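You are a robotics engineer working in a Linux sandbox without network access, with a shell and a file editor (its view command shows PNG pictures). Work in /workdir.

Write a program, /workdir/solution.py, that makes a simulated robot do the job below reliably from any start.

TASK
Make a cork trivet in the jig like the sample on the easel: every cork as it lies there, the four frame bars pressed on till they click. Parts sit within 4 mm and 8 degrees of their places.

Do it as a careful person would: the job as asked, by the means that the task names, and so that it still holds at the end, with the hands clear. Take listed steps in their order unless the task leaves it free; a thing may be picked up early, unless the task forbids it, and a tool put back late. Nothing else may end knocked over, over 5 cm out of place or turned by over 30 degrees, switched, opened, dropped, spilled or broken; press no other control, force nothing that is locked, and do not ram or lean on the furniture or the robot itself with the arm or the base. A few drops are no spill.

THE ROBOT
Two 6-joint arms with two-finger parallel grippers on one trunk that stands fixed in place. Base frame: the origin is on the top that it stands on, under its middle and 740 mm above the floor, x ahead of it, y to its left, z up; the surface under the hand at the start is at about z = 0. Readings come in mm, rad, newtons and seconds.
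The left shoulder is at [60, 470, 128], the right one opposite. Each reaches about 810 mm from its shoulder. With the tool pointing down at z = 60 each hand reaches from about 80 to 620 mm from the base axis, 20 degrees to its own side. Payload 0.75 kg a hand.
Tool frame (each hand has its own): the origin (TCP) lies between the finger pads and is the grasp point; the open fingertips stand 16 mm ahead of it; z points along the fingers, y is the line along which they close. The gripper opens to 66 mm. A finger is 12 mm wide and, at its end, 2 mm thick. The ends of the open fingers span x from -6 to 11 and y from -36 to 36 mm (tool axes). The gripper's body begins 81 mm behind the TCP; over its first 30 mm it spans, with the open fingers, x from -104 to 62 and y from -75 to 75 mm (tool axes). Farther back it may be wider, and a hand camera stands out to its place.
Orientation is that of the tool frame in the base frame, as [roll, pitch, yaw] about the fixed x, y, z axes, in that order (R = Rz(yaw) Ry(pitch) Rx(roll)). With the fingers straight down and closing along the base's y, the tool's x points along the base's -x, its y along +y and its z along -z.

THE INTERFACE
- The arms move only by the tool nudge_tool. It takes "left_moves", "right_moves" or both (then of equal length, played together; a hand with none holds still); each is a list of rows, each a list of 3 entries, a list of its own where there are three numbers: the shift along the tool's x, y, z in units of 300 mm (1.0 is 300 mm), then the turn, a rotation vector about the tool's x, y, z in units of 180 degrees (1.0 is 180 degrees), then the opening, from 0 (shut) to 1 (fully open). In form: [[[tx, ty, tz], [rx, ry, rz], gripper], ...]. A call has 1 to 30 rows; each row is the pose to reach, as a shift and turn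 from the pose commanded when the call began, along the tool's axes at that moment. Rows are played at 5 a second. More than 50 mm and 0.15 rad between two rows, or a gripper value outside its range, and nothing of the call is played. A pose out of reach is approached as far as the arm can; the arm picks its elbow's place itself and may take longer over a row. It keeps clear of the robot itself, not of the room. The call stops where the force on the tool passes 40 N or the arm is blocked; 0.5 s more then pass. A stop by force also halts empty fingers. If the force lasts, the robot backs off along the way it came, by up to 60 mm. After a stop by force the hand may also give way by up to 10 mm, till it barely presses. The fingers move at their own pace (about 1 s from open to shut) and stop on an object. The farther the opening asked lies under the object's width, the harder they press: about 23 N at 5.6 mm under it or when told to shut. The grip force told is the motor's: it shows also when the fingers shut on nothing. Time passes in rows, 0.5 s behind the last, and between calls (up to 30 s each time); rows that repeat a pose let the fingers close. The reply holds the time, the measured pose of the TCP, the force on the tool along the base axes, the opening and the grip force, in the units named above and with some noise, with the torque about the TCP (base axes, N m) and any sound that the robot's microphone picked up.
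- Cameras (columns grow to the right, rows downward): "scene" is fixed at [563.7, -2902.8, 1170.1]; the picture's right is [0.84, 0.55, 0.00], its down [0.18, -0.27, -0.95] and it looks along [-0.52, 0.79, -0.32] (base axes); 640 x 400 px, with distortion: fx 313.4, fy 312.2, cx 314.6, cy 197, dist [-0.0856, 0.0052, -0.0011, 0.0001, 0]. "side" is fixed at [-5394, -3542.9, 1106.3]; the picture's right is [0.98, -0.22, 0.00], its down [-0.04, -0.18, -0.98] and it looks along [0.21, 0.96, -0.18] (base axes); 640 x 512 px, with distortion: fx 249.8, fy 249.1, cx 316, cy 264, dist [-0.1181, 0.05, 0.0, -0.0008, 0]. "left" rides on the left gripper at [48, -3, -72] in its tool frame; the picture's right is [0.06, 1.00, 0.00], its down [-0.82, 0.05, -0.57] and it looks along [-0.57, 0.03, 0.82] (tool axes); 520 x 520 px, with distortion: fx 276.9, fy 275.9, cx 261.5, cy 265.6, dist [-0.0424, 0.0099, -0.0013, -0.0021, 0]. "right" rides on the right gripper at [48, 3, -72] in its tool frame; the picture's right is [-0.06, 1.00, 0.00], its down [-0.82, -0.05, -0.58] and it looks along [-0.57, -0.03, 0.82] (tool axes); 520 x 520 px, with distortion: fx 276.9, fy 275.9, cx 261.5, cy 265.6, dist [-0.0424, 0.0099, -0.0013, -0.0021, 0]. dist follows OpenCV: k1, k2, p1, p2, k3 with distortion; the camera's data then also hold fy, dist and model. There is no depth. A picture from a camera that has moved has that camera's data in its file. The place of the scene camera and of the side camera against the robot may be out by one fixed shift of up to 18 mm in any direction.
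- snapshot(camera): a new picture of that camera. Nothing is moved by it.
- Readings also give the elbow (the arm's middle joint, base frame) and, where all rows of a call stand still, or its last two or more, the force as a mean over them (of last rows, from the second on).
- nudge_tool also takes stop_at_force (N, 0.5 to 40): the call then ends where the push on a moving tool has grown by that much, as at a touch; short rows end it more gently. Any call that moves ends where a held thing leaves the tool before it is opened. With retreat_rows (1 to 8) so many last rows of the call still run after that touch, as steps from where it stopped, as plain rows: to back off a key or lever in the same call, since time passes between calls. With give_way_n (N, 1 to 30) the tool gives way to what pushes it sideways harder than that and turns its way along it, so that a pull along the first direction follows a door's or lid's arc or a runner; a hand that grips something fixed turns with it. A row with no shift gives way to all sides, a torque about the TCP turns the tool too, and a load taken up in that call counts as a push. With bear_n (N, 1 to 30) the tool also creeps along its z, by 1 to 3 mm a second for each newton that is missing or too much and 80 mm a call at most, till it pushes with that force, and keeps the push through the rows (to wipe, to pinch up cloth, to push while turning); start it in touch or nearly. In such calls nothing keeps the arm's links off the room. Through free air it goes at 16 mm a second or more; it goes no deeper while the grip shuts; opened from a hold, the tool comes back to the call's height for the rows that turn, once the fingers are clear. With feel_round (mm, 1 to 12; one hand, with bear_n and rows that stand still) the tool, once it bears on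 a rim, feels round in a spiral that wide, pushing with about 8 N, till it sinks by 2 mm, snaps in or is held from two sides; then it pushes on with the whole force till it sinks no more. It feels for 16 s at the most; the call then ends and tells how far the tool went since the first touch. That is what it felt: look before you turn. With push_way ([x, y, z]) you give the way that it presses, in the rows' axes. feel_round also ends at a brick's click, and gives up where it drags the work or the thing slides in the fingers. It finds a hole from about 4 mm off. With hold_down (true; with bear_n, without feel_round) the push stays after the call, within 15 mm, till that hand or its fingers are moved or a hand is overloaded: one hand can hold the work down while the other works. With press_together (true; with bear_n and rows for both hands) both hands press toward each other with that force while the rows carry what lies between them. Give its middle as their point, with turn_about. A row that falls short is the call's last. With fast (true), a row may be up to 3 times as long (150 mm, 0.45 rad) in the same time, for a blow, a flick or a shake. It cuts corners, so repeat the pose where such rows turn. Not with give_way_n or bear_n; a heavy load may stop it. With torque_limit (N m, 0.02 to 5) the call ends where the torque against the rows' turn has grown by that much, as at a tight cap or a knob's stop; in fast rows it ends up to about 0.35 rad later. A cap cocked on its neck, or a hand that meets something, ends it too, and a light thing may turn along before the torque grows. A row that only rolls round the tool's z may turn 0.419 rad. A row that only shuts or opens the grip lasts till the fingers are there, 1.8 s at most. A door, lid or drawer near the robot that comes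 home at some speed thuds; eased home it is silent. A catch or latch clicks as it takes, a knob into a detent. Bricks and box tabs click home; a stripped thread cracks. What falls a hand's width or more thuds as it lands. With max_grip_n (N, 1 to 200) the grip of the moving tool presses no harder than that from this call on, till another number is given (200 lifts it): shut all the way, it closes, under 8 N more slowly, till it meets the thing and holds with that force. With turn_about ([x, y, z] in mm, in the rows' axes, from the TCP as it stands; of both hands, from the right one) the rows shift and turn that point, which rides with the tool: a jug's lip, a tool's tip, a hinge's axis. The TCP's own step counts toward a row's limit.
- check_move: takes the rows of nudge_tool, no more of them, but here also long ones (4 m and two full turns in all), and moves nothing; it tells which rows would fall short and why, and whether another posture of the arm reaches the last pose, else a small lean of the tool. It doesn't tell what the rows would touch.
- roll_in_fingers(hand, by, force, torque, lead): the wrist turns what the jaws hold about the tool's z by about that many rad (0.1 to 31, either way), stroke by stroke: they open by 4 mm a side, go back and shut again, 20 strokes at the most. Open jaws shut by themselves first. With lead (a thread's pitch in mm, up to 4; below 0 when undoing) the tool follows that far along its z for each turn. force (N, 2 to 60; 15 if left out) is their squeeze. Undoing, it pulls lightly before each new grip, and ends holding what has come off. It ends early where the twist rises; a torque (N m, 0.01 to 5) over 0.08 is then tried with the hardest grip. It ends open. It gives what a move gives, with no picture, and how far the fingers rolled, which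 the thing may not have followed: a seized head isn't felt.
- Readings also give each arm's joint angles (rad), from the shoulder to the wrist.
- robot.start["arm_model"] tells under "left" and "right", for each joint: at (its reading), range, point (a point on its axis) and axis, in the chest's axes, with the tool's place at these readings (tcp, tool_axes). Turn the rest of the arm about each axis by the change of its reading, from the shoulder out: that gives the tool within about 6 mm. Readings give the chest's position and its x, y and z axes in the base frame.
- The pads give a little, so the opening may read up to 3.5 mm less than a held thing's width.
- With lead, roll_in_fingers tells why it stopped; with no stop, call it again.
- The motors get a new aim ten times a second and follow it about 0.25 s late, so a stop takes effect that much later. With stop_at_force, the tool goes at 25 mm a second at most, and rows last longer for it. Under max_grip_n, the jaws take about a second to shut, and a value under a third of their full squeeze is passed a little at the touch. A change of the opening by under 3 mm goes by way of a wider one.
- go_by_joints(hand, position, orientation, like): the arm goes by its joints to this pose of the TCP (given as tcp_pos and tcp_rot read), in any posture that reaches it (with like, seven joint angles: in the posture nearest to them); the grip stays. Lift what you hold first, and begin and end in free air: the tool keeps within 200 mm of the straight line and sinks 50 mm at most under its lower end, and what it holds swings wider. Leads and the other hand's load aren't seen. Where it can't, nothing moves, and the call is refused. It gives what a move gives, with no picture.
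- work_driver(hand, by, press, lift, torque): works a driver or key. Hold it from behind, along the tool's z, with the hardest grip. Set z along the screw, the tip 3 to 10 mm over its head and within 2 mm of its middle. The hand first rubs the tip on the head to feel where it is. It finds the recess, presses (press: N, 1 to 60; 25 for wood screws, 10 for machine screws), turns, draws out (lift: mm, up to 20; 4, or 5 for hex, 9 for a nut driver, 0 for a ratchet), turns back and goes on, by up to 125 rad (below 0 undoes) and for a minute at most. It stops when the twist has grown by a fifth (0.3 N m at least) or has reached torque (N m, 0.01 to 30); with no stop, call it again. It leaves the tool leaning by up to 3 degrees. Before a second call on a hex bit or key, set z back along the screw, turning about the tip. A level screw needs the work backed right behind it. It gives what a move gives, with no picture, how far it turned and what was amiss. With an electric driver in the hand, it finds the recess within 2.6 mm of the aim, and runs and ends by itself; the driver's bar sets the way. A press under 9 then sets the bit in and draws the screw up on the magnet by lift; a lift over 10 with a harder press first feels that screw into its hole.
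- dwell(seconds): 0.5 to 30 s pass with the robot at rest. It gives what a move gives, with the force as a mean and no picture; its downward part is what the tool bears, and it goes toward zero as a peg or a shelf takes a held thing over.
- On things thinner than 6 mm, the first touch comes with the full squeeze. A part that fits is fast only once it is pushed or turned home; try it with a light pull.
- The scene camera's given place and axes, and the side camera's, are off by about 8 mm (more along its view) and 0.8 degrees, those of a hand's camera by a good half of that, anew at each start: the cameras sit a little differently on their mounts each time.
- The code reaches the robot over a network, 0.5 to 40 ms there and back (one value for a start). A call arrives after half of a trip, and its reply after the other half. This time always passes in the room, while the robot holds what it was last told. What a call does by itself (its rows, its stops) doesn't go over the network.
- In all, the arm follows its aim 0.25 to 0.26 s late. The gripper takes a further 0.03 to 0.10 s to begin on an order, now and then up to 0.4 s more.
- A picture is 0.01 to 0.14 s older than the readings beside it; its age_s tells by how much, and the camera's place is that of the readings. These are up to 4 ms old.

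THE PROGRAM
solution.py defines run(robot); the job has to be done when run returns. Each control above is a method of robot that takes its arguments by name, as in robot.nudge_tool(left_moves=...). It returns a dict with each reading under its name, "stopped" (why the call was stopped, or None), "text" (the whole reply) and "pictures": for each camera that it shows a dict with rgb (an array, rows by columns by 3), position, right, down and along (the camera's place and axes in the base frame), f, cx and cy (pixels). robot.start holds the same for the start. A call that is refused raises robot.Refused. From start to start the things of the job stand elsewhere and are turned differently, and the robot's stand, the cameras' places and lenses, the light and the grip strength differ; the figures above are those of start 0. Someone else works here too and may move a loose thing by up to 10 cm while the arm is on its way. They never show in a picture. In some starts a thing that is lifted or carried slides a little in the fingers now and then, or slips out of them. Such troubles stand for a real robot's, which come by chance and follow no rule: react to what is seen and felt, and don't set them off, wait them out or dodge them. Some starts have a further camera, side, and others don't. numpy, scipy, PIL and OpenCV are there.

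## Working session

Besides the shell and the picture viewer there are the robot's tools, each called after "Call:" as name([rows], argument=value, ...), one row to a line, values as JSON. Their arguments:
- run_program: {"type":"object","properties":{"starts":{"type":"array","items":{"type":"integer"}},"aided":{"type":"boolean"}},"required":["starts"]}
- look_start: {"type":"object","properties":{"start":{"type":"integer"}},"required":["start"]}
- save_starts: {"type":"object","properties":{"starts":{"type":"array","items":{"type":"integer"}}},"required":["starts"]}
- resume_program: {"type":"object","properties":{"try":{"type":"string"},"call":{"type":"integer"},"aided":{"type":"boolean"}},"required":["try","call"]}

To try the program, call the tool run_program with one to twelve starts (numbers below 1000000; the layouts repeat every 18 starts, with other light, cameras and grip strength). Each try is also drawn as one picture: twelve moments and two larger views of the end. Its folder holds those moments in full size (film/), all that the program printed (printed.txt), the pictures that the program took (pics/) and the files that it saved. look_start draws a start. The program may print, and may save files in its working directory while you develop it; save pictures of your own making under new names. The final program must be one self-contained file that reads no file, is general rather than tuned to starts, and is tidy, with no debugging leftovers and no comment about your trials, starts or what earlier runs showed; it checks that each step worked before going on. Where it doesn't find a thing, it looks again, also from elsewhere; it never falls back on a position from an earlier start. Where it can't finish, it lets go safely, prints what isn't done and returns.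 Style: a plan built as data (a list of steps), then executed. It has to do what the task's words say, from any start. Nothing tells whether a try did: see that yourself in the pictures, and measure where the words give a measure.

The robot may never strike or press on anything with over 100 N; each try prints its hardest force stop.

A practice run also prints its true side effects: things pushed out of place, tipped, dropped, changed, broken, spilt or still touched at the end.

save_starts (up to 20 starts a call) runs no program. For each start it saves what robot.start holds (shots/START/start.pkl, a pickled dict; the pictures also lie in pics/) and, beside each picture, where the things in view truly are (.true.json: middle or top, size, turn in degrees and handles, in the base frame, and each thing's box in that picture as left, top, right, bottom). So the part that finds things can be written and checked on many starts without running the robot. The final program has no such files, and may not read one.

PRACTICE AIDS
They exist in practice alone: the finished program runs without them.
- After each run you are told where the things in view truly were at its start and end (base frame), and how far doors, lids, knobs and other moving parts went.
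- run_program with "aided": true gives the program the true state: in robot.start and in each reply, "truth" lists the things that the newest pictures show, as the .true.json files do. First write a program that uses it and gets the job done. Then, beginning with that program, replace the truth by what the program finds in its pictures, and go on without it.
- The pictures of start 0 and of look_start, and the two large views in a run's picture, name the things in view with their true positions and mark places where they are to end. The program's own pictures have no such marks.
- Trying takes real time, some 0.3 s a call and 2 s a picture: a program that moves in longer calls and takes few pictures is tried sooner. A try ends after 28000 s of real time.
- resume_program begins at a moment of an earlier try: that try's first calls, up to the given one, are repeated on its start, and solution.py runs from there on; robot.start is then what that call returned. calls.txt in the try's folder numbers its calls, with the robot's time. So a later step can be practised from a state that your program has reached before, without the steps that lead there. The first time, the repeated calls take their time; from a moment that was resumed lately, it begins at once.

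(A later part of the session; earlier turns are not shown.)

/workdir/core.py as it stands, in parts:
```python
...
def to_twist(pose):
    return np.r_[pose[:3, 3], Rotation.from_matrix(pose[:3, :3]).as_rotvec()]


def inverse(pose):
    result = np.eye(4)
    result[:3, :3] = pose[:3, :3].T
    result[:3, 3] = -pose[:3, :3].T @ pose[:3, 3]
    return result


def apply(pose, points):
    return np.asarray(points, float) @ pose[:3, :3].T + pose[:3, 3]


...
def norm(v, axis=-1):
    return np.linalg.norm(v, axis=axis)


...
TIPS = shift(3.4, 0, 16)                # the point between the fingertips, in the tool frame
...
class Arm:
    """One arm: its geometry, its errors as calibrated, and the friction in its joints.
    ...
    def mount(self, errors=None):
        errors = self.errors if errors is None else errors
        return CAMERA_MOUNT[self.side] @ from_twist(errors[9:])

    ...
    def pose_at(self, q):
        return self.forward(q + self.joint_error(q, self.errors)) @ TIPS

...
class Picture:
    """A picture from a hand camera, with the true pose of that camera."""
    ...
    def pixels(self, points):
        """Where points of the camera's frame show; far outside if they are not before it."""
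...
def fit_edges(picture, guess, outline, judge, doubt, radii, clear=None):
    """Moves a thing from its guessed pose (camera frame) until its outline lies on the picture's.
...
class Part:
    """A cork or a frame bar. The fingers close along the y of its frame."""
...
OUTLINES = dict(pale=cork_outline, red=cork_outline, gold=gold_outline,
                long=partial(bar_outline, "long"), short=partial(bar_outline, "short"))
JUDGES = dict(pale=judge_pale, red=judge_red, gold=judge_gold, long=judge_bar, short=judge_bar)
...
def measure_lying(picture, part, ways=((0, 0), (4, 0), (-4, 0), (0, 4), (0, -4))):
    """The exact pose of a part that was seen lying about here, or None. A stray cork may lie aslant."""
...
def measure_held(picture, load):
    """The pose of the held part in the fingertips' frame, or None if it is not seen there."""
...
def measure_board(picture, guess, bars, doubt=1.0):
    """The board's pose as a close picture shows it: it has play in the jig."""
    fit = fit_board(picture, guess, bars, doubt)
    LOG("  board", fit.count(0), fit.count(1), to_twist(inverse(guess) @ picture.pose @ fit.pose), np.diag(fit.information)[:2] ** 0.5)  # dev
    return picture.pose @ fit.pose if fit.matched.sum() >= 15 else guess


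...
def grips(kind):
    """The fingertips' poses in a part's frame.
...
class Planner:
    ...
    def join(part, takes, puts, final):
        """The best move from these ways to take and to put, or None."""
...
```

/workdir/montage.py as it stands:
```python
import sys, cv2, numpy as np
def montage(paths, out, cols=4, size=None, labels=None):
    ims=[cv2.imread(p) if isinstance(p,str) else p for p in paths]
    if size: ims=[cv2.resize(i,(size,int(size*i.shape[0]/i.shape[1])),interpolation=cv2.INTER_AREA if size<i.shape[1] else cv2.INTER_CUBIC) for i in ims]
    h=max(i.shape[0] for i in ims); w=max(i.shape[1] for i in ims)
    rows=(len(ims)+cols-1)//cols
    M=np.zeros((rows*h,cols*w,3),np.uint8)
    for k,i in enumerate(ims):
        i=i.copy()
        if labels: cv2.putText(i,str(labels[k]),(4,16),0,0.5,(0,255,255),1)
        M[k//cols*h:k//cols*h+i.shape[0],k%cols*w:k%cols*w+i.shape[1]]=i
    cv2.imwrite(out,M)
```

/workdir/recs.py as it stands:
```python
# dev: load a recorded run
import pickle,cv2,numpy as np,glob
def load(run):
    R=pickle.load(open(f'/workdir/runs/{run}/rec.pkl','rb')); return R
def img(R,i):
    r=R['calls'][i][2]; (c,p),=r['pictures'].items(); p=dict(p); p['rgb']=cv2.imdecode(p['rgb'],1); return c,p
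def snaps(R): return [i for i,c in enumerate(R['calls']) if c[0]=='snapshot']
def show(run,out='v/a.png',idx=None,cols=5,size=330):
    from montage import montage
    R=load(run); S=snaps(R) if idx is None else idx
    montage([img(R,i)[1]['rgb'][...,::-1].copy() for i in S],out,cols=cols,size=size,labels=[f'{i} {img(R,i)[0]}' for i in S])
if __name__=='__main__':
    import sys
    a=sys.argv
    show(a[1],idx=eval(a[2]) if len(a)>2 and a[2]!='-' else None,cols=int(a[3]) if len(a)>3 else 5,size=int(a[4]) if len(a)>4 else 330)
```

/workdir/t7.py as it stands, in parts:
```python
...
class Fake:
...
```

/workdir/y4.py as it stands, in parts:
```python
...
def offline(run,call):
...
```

```bash
cd /workdir; L=runs/038_start1066/log.txt; awk '/STEP setting/{f=1} f' $L | grep -E "STEP|TROUBLE|gripped|  move|hemmed|bar at|touch|press |TEXT" | cut -c1-130 | head -90
```

```text
[943 2155s] STEP setting the left bar on its pegs short
[943 2155s]   move right 0.01 False [ 533.   -264.76    8.  ] 0.87
[950 2170s]   gripped 16.90 [-0.58 -0.92 -0.89]
[960 2183s]   move left 0.05 True [156.   8.   8.] 1.00
[969 2198s]   gripped 17.10 [-0.03 -0.71  0.43]
[983 2222s]   bar at 1.30 [ 0.47 -0.22  9.88 -0.   -0.   -0.  ] 9.89
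[988 2226s] STEP setting the right bar on its pegs short
[988 2226s]   move right 0.14 True [ 446.   -402.76    8.  ] 0.95
[995 2238s]   gripped 16.70 [-0.4  -0.54 -1.04]
[1010 2266s]   bar at 1.30 [-2.97 -1.23 22.06 -0.02 -0.19 -0.01] 28.77
[1013 2278s]   bar at 2.00 [-2.47 -1.13 21.78 -0.01 -0.27  0.01] 31.24
[1023 2297s]   bar at 1.30 [-0.4   0.67  8.17  0.    0.   -0.  ] 8.24
[1028 2301s] STEP setting the far bar on its pegs long
[1028 2301s]   move left 0.91 True [515.   374.24   8.  ] 0.95
[1038 2319s]   gripped 17.00 [ 0.87 -0.38 -0.48]
[1053 2344s]   bar at 1.30 [ 1.61  1.6  16.93  0.01 -0.    0.01] 17.10
[1056 2355s]   bar at 2.00 [ 2.19  1.95 16.78  0.01 -0.   -0.  ] 17.05
[1071 2378s]   bar at 1.30 [ 1.6   1.55 16.52  0.01 -0.01  0.01] 17.24
[1074 2390s]   bar at 2.00 [ 2.81  2.33 16.83  0.01 -0.01  0.01] 17.55
[1084 2408s]   bar at 1.30 [ 1.18  0.85 16.31  0.01 -0.    0.  ] 16.52
[1087 2420s]   bar at 2.00 [ 2.27  2.43 17.73  0.01  0.01 -0.  ] 18.28
[1088 2421s] TROUBLE the bar does not go onto its pegs
[1104 2445s] STEP setting the far bar on its pegs long
[1104 2445s]   move left 1.95 True [396. 272.   8.] 1.00
[1110 2457s]   gripped 17.00 [-0.92 -0.35 -1.46]
[1124 2480s]   bar at 1.30 [ 1.94  2.49 16.7   0.01 -0.01  0.  ] 17.35
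[1127 2492s]   bar at 2.00 [ 1.47  2.17 16.72  0.01 -0.01  0.01] 17.50
[1137 2510s]   bar at 1.30 [ 1.57  1.6  16.33  0.01 -0.01  0.  ] 16.97
[1140 2522s]   bar at 2.00 [ 2.13  2.85 16.57  0.01 -0.01  0.01] 17.33
[1152 2542s]   bar at 1.30 [ 2.51  1.42 15.94  0.01 -0.01  0.  ] 16.55
[1155 2554s]   bar at 2.00 [ 2.67  3.57 16.07  0.01 -0.01  0.  ] 16.79
[1156 2556s] TROUBLE the bar does not go onto its pegs
[1173 2587s] STEP setting the far bar on its pegs long
[1173 2587s]   move left 1.99 True [396. 272.   8.] 1.00
[1175 2591s]   move left 2.03 True [149.   335.24   8.  ] 0.96
[1182 2604s]   gripped 17.00 [-0.7  -1.66  0.76]
[1196 2632s]   bar at 1.30 [ 0.1   0.37 10.94 -0.   -0.   -0.  ] 10.96
[1208 2651s] TROUBLE the part is not seen sitting in its place
[1227 2703s] STEP setting the far bar on its pegs long
[1227 2703s]   move left 0.05 False [399.87 269.69  11.68] 0.88
[1242 2728s]   move left 1.94 True [180.  80.   8.] 1.00
[1248 2735s]   gripped 17.00 [-0.77  0.2  -1.24]
[1263 2759s] TEXT heard: snap
[1265 2764s]   bar at 1.30 [ 4.99  0.96 22.81  0.01 -0.06 -0.  ] 26.20
[1268 2776s]   bar at 2.00 [ 0.64  1.74 18.72  0.02 -0.03 -0.  ] 20.24
[1280 2796s]   bar at 1.30 [ 2.05  0.55 16.87  0.01 -0.02 -0.  ] 18.27
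[1283 2808s]   bar at 2.00 [ 1.17  1.47 17.19  0.01 -0.03 -0.  ] 18.71
[1294 2826s]   bar at 1.30 [ 2.39  1.71 18.5   0.01 -0.02  0.  ] 19.84
[1297 2838s]   bar at 2.00 [ 2.98  1.54 18.51  0.01 -0.02 -0.  ] 19.77
[1298 2840s] TROUBLE the bar does not go onto its pegs
[1325 2903s] STEP setting the near bar on its pegs long
[1325 2903s]   move left 0.16 True [396. 272.   8.] 1.00
[1331 2914s]   gripped 16.70 [ 0.08 -0.59  0.07]
[1345 2941s]   bar at 1.30 [-2.01 -0.04  9.22 -0.    0.01 -0.  ] 9.53
[1350 2946s] STEP pressing the near bar home long
[1356 2954s]   touch [ 0.9  -1.89  4.27]
[1357 2955s] TEXT heard: snap
[1357 2955s]   press 8 [ 1.29 -2.98  2.48] [2.9, -5.5, 22.0] 2
[1358 2957s] STEP pressing the far bar home long
[1364 2972s]   touch [-0.75 -0.04  4.91]
[1365 2973s]   press 8 [-0.34 -0.68  2.61] [1.2, -3.6, 20.5] 2
[1366 2975s]   press 16 [ 2.03 -3.53  2.41] [-1.5, 2.3, 26.0] 2
[1367 2977s] STEP pressing the right bar home short
[1374 2986s]   touch [0.48 0.03 5.02]
[1375 2987s] TEXT heard: snap
[1375 2987s]   press 8 [ 0.98 -0.56  3.69] [3.0, -6.1, 21.9] 3
[1376 2989s] TEXT heard: pop
[1376 2989s] TROUBLE the bar has not clicked
[1385 3007s] STEP pressing the right bar home short
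[1392 3017s]   touch [-0.46  0.55  6.01]
[1393 3018s]   press 8 [-0.03 -0.39  3.53] [4.1, -6.9, 21.2] 2
[1394 3020s]   press 16 [-0.08 -0.38  3.36] [1.7, -1.0, 25.6] 2
[1395 3022s] TROUBLE the bar has not clicked
```

```bash
cd /workdir; cat > g5.py <<'E'
import sys,numpy as np, core as C, offline
from core import *
run=sys.argv[1]; lim=int(sys.argv[2]) if len(sys.argv)>2 else 330; lo=int(sys.argv[3]) if len(sys.argv)>3 else 0
from recs import *
R=load(run); rb=offline.Fake(); rb.start=R['start']; arms={h:Arm(rb,h) for h in('left','right')}
def pic(i):
    c,p=img(R,i); rb.pic=p
    j=max(k for k in range(i) if isinstance(R['calls'][k][2],dict) and c+'_opening' in R['calls'][k][2])
    arms[c].reading=R['calls'][j][2]; return Picture(arms[c])
def truth(i,key,near):
    T=[t for t in R['calls'][i][2].get('truth',[]) if key in t['name']]
    return min((np.array(t['centre'],float) for t in T),key=lambda c:norm(c-near),default=np.full(3,np.nan))
if __name__=='__main__':
  st=[n for n in R['notes'] if n['tag']=='state'][1]; print(st['errors'][0]*1000,'\n',st['errors'][1]*1000,st['board'][:2,3])
  for n in R['notes']:
    i=n['call']
    if n['tag'] not in('near','held') or i>lim or i<lo: continue
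    if R['calls'][i][0]!='snapshot': continue
    c=img(R,i)[0]; arms[c].errors=n['errors']; p=pic(i); a=p.arm; key={'pale':'pale','red':'red','gold':'gold'}.get(n['kind'],n['kind'])
    if n['tag']=='near':
        pose=measure_lying(p,Part(n['kind'],n['guess']))
        if pose is not None: print(i,c,'near',n['kind'],'meas',pose[:3,3],'meas-true',pose[:3,3]-truth(i,key,pose[:3,3]))
    else:
        a.load=Part(n['kind'],n['guess']); h=measure_held(p,a.load)
        if h is None: print(i,'held none'); continue
        b=measure_board(p,n['board'],[]); w=(a.pose@h)[:3,3]; a.load=None
        print(i,c,'   held',h[:3,3],'meas-true',w-truth(i,key,w),'board meas-true',b[:3,3]-truth(i,'board',b[:3,3])+[0,0,12])
E
python g5.py 038_start1066 230
```

```text
[     4.08     -6.16     17.83     58.9      33.73    -21.87     -1.31      0.62     -1.42   2215.95   1499.31 -12437.19      3.5       4.31      2.17] 
 [  -13.26    10.24    -0.59    81.45   -30.78   -37.53    -2.76    -2.8     -0.33  2873.27   360.57 -4621.3      2.9     -1.82    -4.62] [320.86  58.39]
49 right near red meas [ 364.94 -166.66   15.11] meas-true [ 3.94  8.34 -2.89]
56 right    held [-0.04 -0.4  -0.62] meas-true [ 2.01  6.29 -1.16] board meas-true [nan nan nan]
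68 left near red meas [138.59 -15.82   9.87] meas-true [ 3.59  6.18 -2.13]
74 left    held [ 4.74  0.01 -3.97] meas-true [ 0.54 11.32 -1.13] board meas-true [nan nan nan]
76 left    held [ 1.95 -0.02 -5.35] meas-true [-2.23 10.94  0.29] board meas-true [nan nan nan]
94 right near red meas [ 417.94 -185.91   14.9 ] meas-true [ 3.94  9.09 -3.1 ]
101 right    held [ 0.52 -0.33 -0.65] meas-true [ 0.48  8.92 -1.48] board meas-true [nan nan nan]
103 right    held [ 0.66 -0.47 -0.83] meas-true [ 0.31  9.47 -1.11] board meas-true [nan nan nan]
114 right near red meas [ 343.83 -228.08   15.11] meas-true [ 3.83  7.92 -2.89]
120 right    held [-0.67 -0.29 -0.11] meas-true [ 1.81  8.5  -1.04] board meas-true [nan nan nan]
122 right    held [-0.92 -0.33  0.35] meas-true [ 2.09  7.93 -1.95] board meas-true [nan nan nan]
133 right near red meas [ 396.64 -246.47   14.93] meas-true [ 4.64  8.53 -3.07]
139 right    held [ 0.55 -0.35  0.31] meas-true [ 1.31  9.95 -2.3 ] board meas-true [nan nan nan]
143 right    held [ 0.58 -0.3   0.37] meas-true [ 1.23  9.53 -2.37] board meas-true [nan nan nan]
158 left near pale meas [331.37 261.12  13.94] meas-true [-4.63 10.12 -4.06]
164 left    held [ 2.97 -0.11 -5.46] meas-true [-1.22 11.38  0.82] board meas-true [nan nan nan]
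166 left    held [ 3.17 -0.13 -5.83] meas-true [-1.34 11.66  1.35] board meas-true [nan nan nan]
178 left near pale meas [274.51 266.1   13.03] meas-true [-4.49  9.1  -4.97]
183 left    held [ 2.46 -0.1  -5.62] meas-true [-1.38 10.2  -0.06] board meas-true [nan nan nan]
185 left    held [ 2.77 -0.04 -6.18] meas-true [-1.73 10.12  1.24] board meas-true [nan nan nan]
196 left near pale meas [277.44 330.31  12.76] meas-true [-6.56  8.31 -5.24]
201 left    held [ 1.15 -0.16 -4.67] meas-true [1.42 9.22 2.2 ] board meas-true [nan nan nan]
203 left    held [ 1.47 -0.2  -5.02] meas-true [1.05 9.13 1.83] board meas-true [nan nan nan]
216 left near pale meas [333.02 325.63  12.95] meas-true [-6.98  9.63 -5.05]
221 left    held [ 1.43 -0.13 -6.01] meas-true [ 1.15 10.24  2.13] board meas-true [nan nan nan]
223 left    held [ 1.61 -0.15 -6.37] meas-true [ 0.99 10.85  3.05] board meas-true [nan nan nan]
```

```bash
cd /workdir; cat > g6.py <<'E'
import sys; sys.argv=['x',sys.argv[1]]+sys.argv[2:]
idx=eval(sys.argv[2]); sys.argv=sys.argv[:2]
from g5 import *
from montage import montage
ims=[]
for n in R['notes']:
    i=n['call']
    if n['tag'] not in('near','held','hover') or i not in idx: continue
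    c=img(R,i)[0]; arms[c].errors=n['errors']; p=pic(i); a=p.arm; kind=n['kind']
    g=inverse(a.mount())@TIPS@n['guess'] if n['tag']=='held' else inverse(p.pose)@n['guess']
    out=[]
    for name,wo in (('all',()),('rings',(0,1,2,3)),('sides+rings',(2,3)),('sides',(2,3,4,5)),('ends',(4,5))):
        def outline(eye):
            e=OUTLINES[kind](eye); return e[~np.isin(e[:,9],wo)]
        f=fit_edges(p,g,outline,JUDGES[kind],[9,9,9,1e-3,1e-3,0.1],(7,4,2,2))
        out.append(f'{name} {norm(f.pose[:3,3]):.1f} ({f.matched.sum()})')
        if name=='all': F=f
    w=(p.pose@F.pose)[:3,3]
    print(i,n['tag'],'cam z',round(p.pose[2,3],1),'tips',a.pose_at(p.q)[:3,3],'cork',w,' | '.join(out))
    im=cv2.resize(img(R,i)[1]['rgb'][...,::-1].copy(),None,fx=3,fy=3,interpolation=cv2.INTER_CUBIC)
    e=OUTLINES[kind](inverse(F.pose)[:3,3]); px=p.pixels(apply(F.pose,e[:,:3]))
    for q,m in zip(px,F.matched): cv2.circle(im,tuple(np.round(q*3+1).astype(int)),1,(0,255,0) if m else (0,0,255),-1)
    cx,cy=(px.mean(0)*3).astype(int); ims.append(im[max(cy-200,0):cy+200,max(cx-280,0):cx+280])
montage(ims,'v/a.png',cols=3)
E
python g6.py 038_start1066 "list(range(173,186))+list(range(192,203))"
```

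```text
176 hover cam z 159.4 tips [278.71 264.33  60.88] cork [274.62 266.01  12.73] all 153.7 (117) | rings 152.9 (48) | sides+rings 154.2 (97) | sides 156.1 (50) | ends 154.9 (64)
178 near cam z 131.8 tips [275.53 265.63  33.35] cork [274.49 266.11  13.08] all 128.5 (113) | rings 128.1 (48) | sides+rings 128.8 (97) | sides 119.4 (43) | ends 129.5 (66)
183 held cam z 162.7 tips [283.97 103.53  64.24] cork [283.84 106.15  70.13] all 104.1 (87) | rings 103.2 (42) | sides+rings 104.1 (82) | sides 104.7 (51) | ends 104.7 (56)
185 held cam z 134.9 tips [281.84 100.06  36.49] cork [281.8  102.83  42.66] all 103.8 (92) | rings 103.5 (38) | sides+rings 103.9 (85) | sides 104.4 (48) | ends 104.3 (56)
194 hover cam z 162.2 tips [284.86 328.06  63.69] cork [282.15 330.11  14.99] all 154.7 (62) | rings 155.6 (48) | sides+rings 154.8 (52) | sides 153.4 (31) | ends 153.6 (37)
196 near cam z 131.7 tips [278.6  329.17  33.09] cork [277.5  330.29  12.68] all 128.7 (117) | rings 128.1 (48) | sides+rings 128.8 (97) | sides 119.4 (47) | ends 129.5 (64)
201 held cam z 160.2 tips [276.75  23.41  61.77] cork [275.46  23.29  66.61] all 105.7 (84) | rings 105.2 (47) | sides+rings 105.6 (79) | sides 108.1 (48) | ends 107.9 (51)
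```

View /workdir/v/a.png

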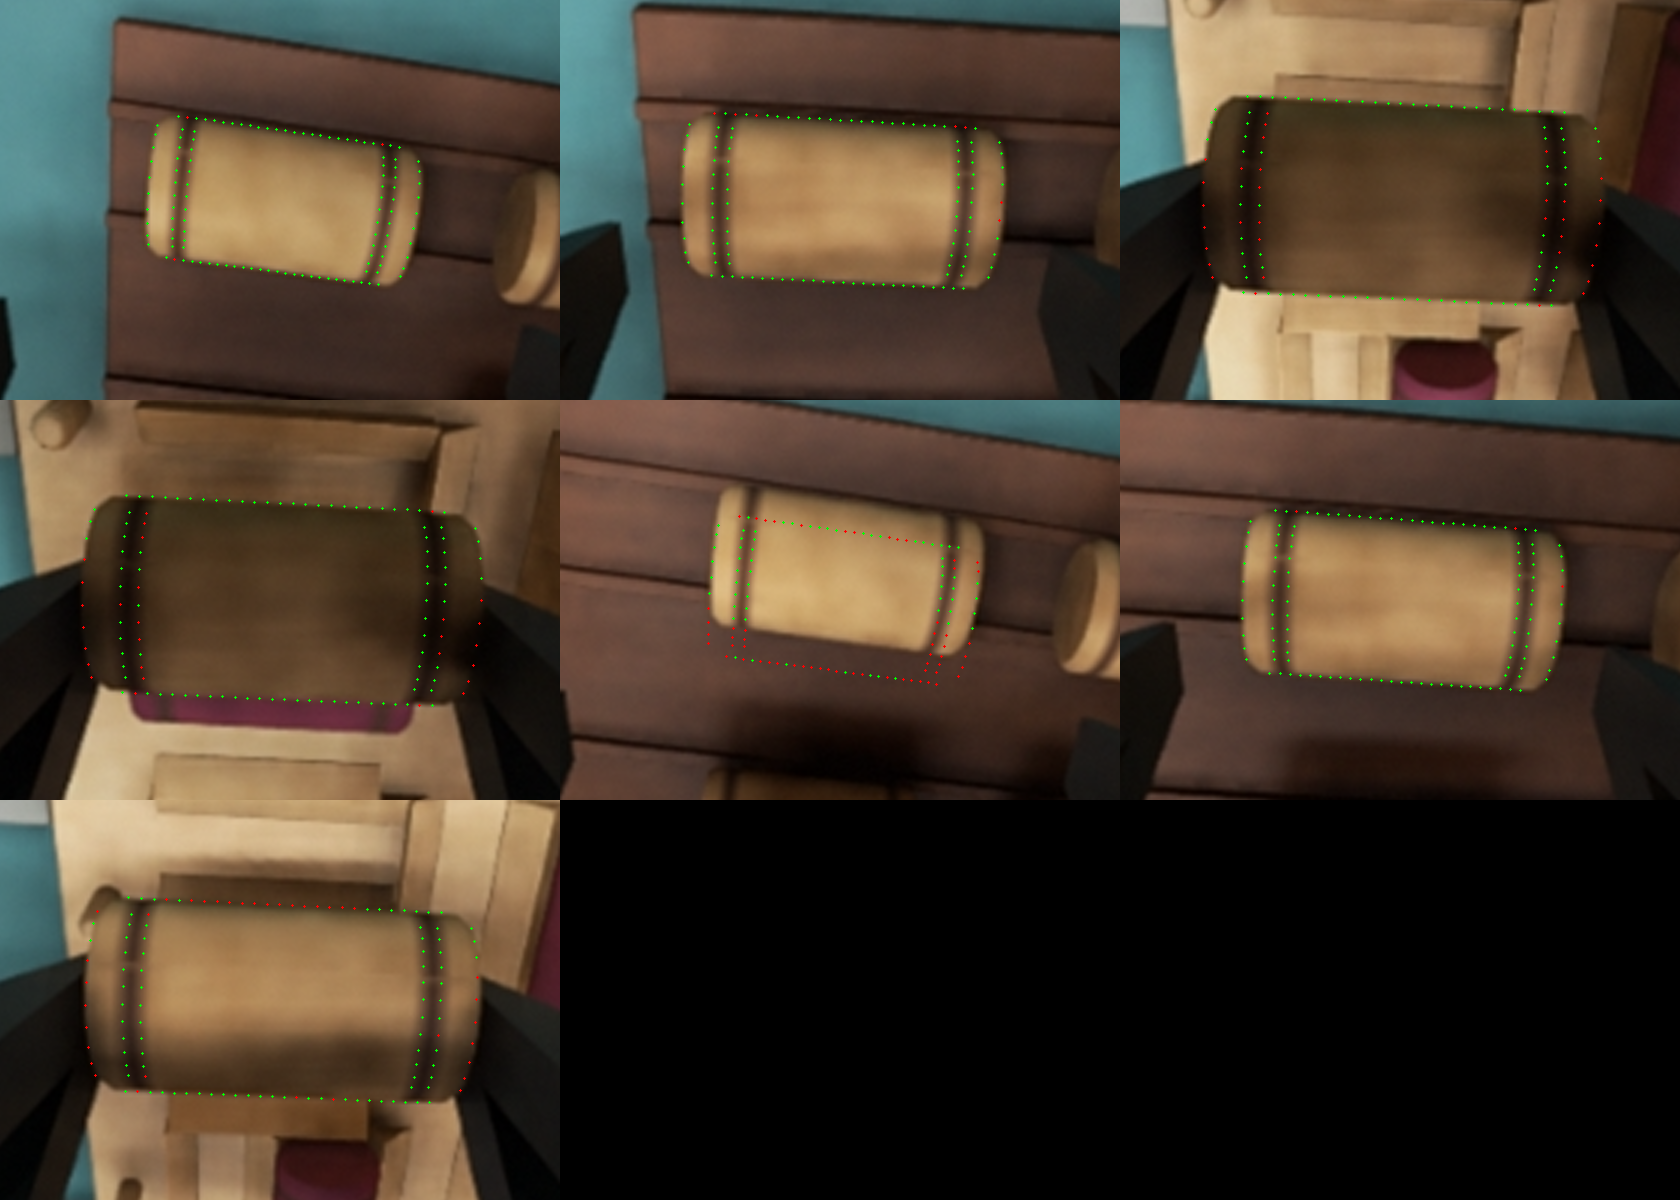

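```bash
cd /workdir; L=runs/038_start1066/log.txt; sed -n '/^\[1028 /,/^\[1056 /p' $L | cut -c1-150; python - <<'E'
import sys; sys.argv=['x','038_start1066']
from g5 import *
for n in R['notes']:
    i=n['call']
    if n['tag']=='held' and (1028<i<1072 or 1173<i<1200) and R['calls'][i][0]=='snapshot':
        c=img(R,i)[0]; arms[c].errors=n['errors']; p=pic(i); a=p.arm
        w=(a.pose@n['guess'])[:3,3]
        T=[(t['name'][:6],t['centre'],t.get('turn',t.get('yaw'))) for t in R['calls'][i][2].get('truth',[]) if ('long' in t['name'] and abs(t['centre'][0]-390)<30 and abs(t['centre'][1]-50)<30) or 'board' in t['name'] or 'gold' in t['name']]
        print(i,c,'hold',to_twist(n['guess']@grips('long')[0])[:3] ,w,T)
print(R['calls'][1040][2].get('truth',[None])[:1])
E
```

```text
[1028 2301s]   board 88 40 [-0.2   0.04 -0.34 -0.   -0.   -0.01] [15.33 12.21]
[1028 2301s] STEP setting the far bar on its pegs long
[1028 2301s]   move left 0.91 True [515.   374.24   8.  ] 0.95
[1032 2312s]   measure long 1 [1.   1.   1.    nan 1.   0.88] [-1.14 -0.01 -2.89  0.   -0.    0.02]
[1033 2314s]     settle 0 [-1.72 -0.68  0.53]
[1034 2314s]     settle 1 [ 0.43 -0.98  0.41]
[1035 2314s]   measure long 1 [ 1.  1.  1. nan  1.  1.] [-0.39  0.01  0.1   0.    0.   -0.  ]
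[1036 2316s]     settle 0 [-0.9 -1.1 -0.8]
[1037 2317s]     settle 1 [-0.55 -0.32 -1.53]
[1038 2319s]   gripped 17.00 [ 0.87 -0.38 -0.48]
[1040 2320s]   measure long 1 [1.   1.    nan 1.   0.96 0.92] [-3.36 -0.08  3.37  0.   -0.01 -0.01]
[1043 2325s]   measure long 18 [0.89 0.94  nan 1.   0.75 0.88] [-0.3  -0.02  0.27 -0.    0.    0.  ]
[1043 2325s]   board 63 2 [-1.33 -2.68 -0.22  0.    0.   -0.  ] [11.49 18.74]
[1045 2328s]     settle 0 [-0.65  0.18 -0.87]
[1046 2328s]   measure long 18 [0.94 1.    nan 1.   0.71 0.88] [-0.09  0.01  0.06 -0.    0.    0.  ]
[1046 2328s]   board 20 3 [-0.    0.12  0.13 -0.   -0.    0.  ] [ 0.   19.17]
[1047 2329s]     settle 0 [-0.04 -1.03  1.53]
[1048 2330s]     settle 1 [-1.23  0.49 -0.28]
[1049 2331s]     settle 2 [ 0.51 -1.64 -0.15]
[1050 2332s]     settle 3 [0.5  0.44 0.26]
[1053 2344s]   measure long 1 [0.91 1.    nan 1.   0.79 1.  ] [-0.36  0.14  0.42 -0.    0.01  0.01]
[1053 2344s]   bar at 1.30 [ 1.61  1.6  16.93  0.01 -0.    0.01] 17.10
[1056 2355s]   measure long 4 [0.83 1.    nan 1.   0.79 1.  ] [ 0.33  0.01 -0.57 -0.    0.01 -0.  ]
1040 left hold [0. 0. 0.] [515.95 373.85  51.65] [('gold c', [321.0, 48.0, 22.0], -8.0)]
1043 left hold [ 2.86  0.11 -3.54] [373.42  59.74  57.87] [('gold c', [321.0, 48.0, 22.0], -8.0), ('long f', [374.0, 48.0, 56.0], -90.0)]
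1046 left hold [ 2.86  0.11 -3.54] [393.9   56.71  35.79] [('gold c', [321.0, 48.0, 22.0], -8.0), ('long f', [395.0, 45.0, 34.0], -90.0)]
1053 left hold [ 2.86  0.11 -3.54] [390.13  54.62  32.29] [('gold c', [321.0, 48.0, 21.0], -8.0), ('long f', [391.0, 43.0, 31.0], -90.0)]
1056 left hold [ 3.11  0.05 -4.35] [390.6   54.73  33.11] [('gold c', [321.0, 49.0, 22.0], -8.0), ('long f', [391.0, 43.0, 31.0], -90.0)]
1059 left hold [ 2.84  0.09 -3.95] [371.39  56.45  57.2 ] [('gold c', [321.0, 49.0, 22.0], -8.0), ('long f', [372.0, 45.0, 56.0], -90.0)]
1063 left hold [ 2.84  0.09 -3.95] [395.13  57.56  35.83] [('gold c', [321.0, 49.0, 22.0], -8.0), ('long f', [396.0, 46.0, 34.0], -90.0)]
1071 left hold [ 2.84  0.09 -3.95] [390.54  55.26  32.45] [('gold c', [321.0, 49.0, 21.0], -8.0), ('long f', [392.0, 44.0, 31.0], -89.0)]
1184 left hold [0. 0. 0.] [153.24 339.01  53.29] [('gold c', [321.0, 48.0, 22.0], -8.0)]
1188 left hold [-0.25  0.01 -2.7 ] [370.42  60.07  55.9 ] [('gold c', [321.0, 48.0, 22.0], -8.0), ('long f', [372.0, 49.0, 55.0], 90.0)]
1191 left hold [-0.25  0.01 -2.7 ] [394.36  60.37  36.22] [('gold c', [321.0, 48.0, 22.0], -8.0), ('long f', [396.0, 49.0, 35.0], 90.0)]
1196 left hold [-0.25  0.01 -2.7 ] [388.54  59.92  27.39] [('gold c', [321.0, 48.0, 22.0], -8.0), ('long f', [390.0, 49.0, 26.0], 90.0)]
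[{'name': 'pale cork', 'centre': [367.0, 86.0, 20.0], 'size': [24.0, 24.0, 44.0], 'yaw': 180.0, 'tilt': 90, 'foot_top_z': [6.0, 33.0]}]
```

```bash
cd /workdir; python - <<'E'
from recs import *
R=load('038_start1066'); S=[i for i in snaps(R) if 1040<i<1058]+[i for i in snaps(R) if 369<i<384]
print(S); show('038_start1066',idx=S[:10],cols=4,size=440)
E
```

```text
[1043, 1046, 1053, 1056, 371, 373, 376, 378, 380, 383]
```

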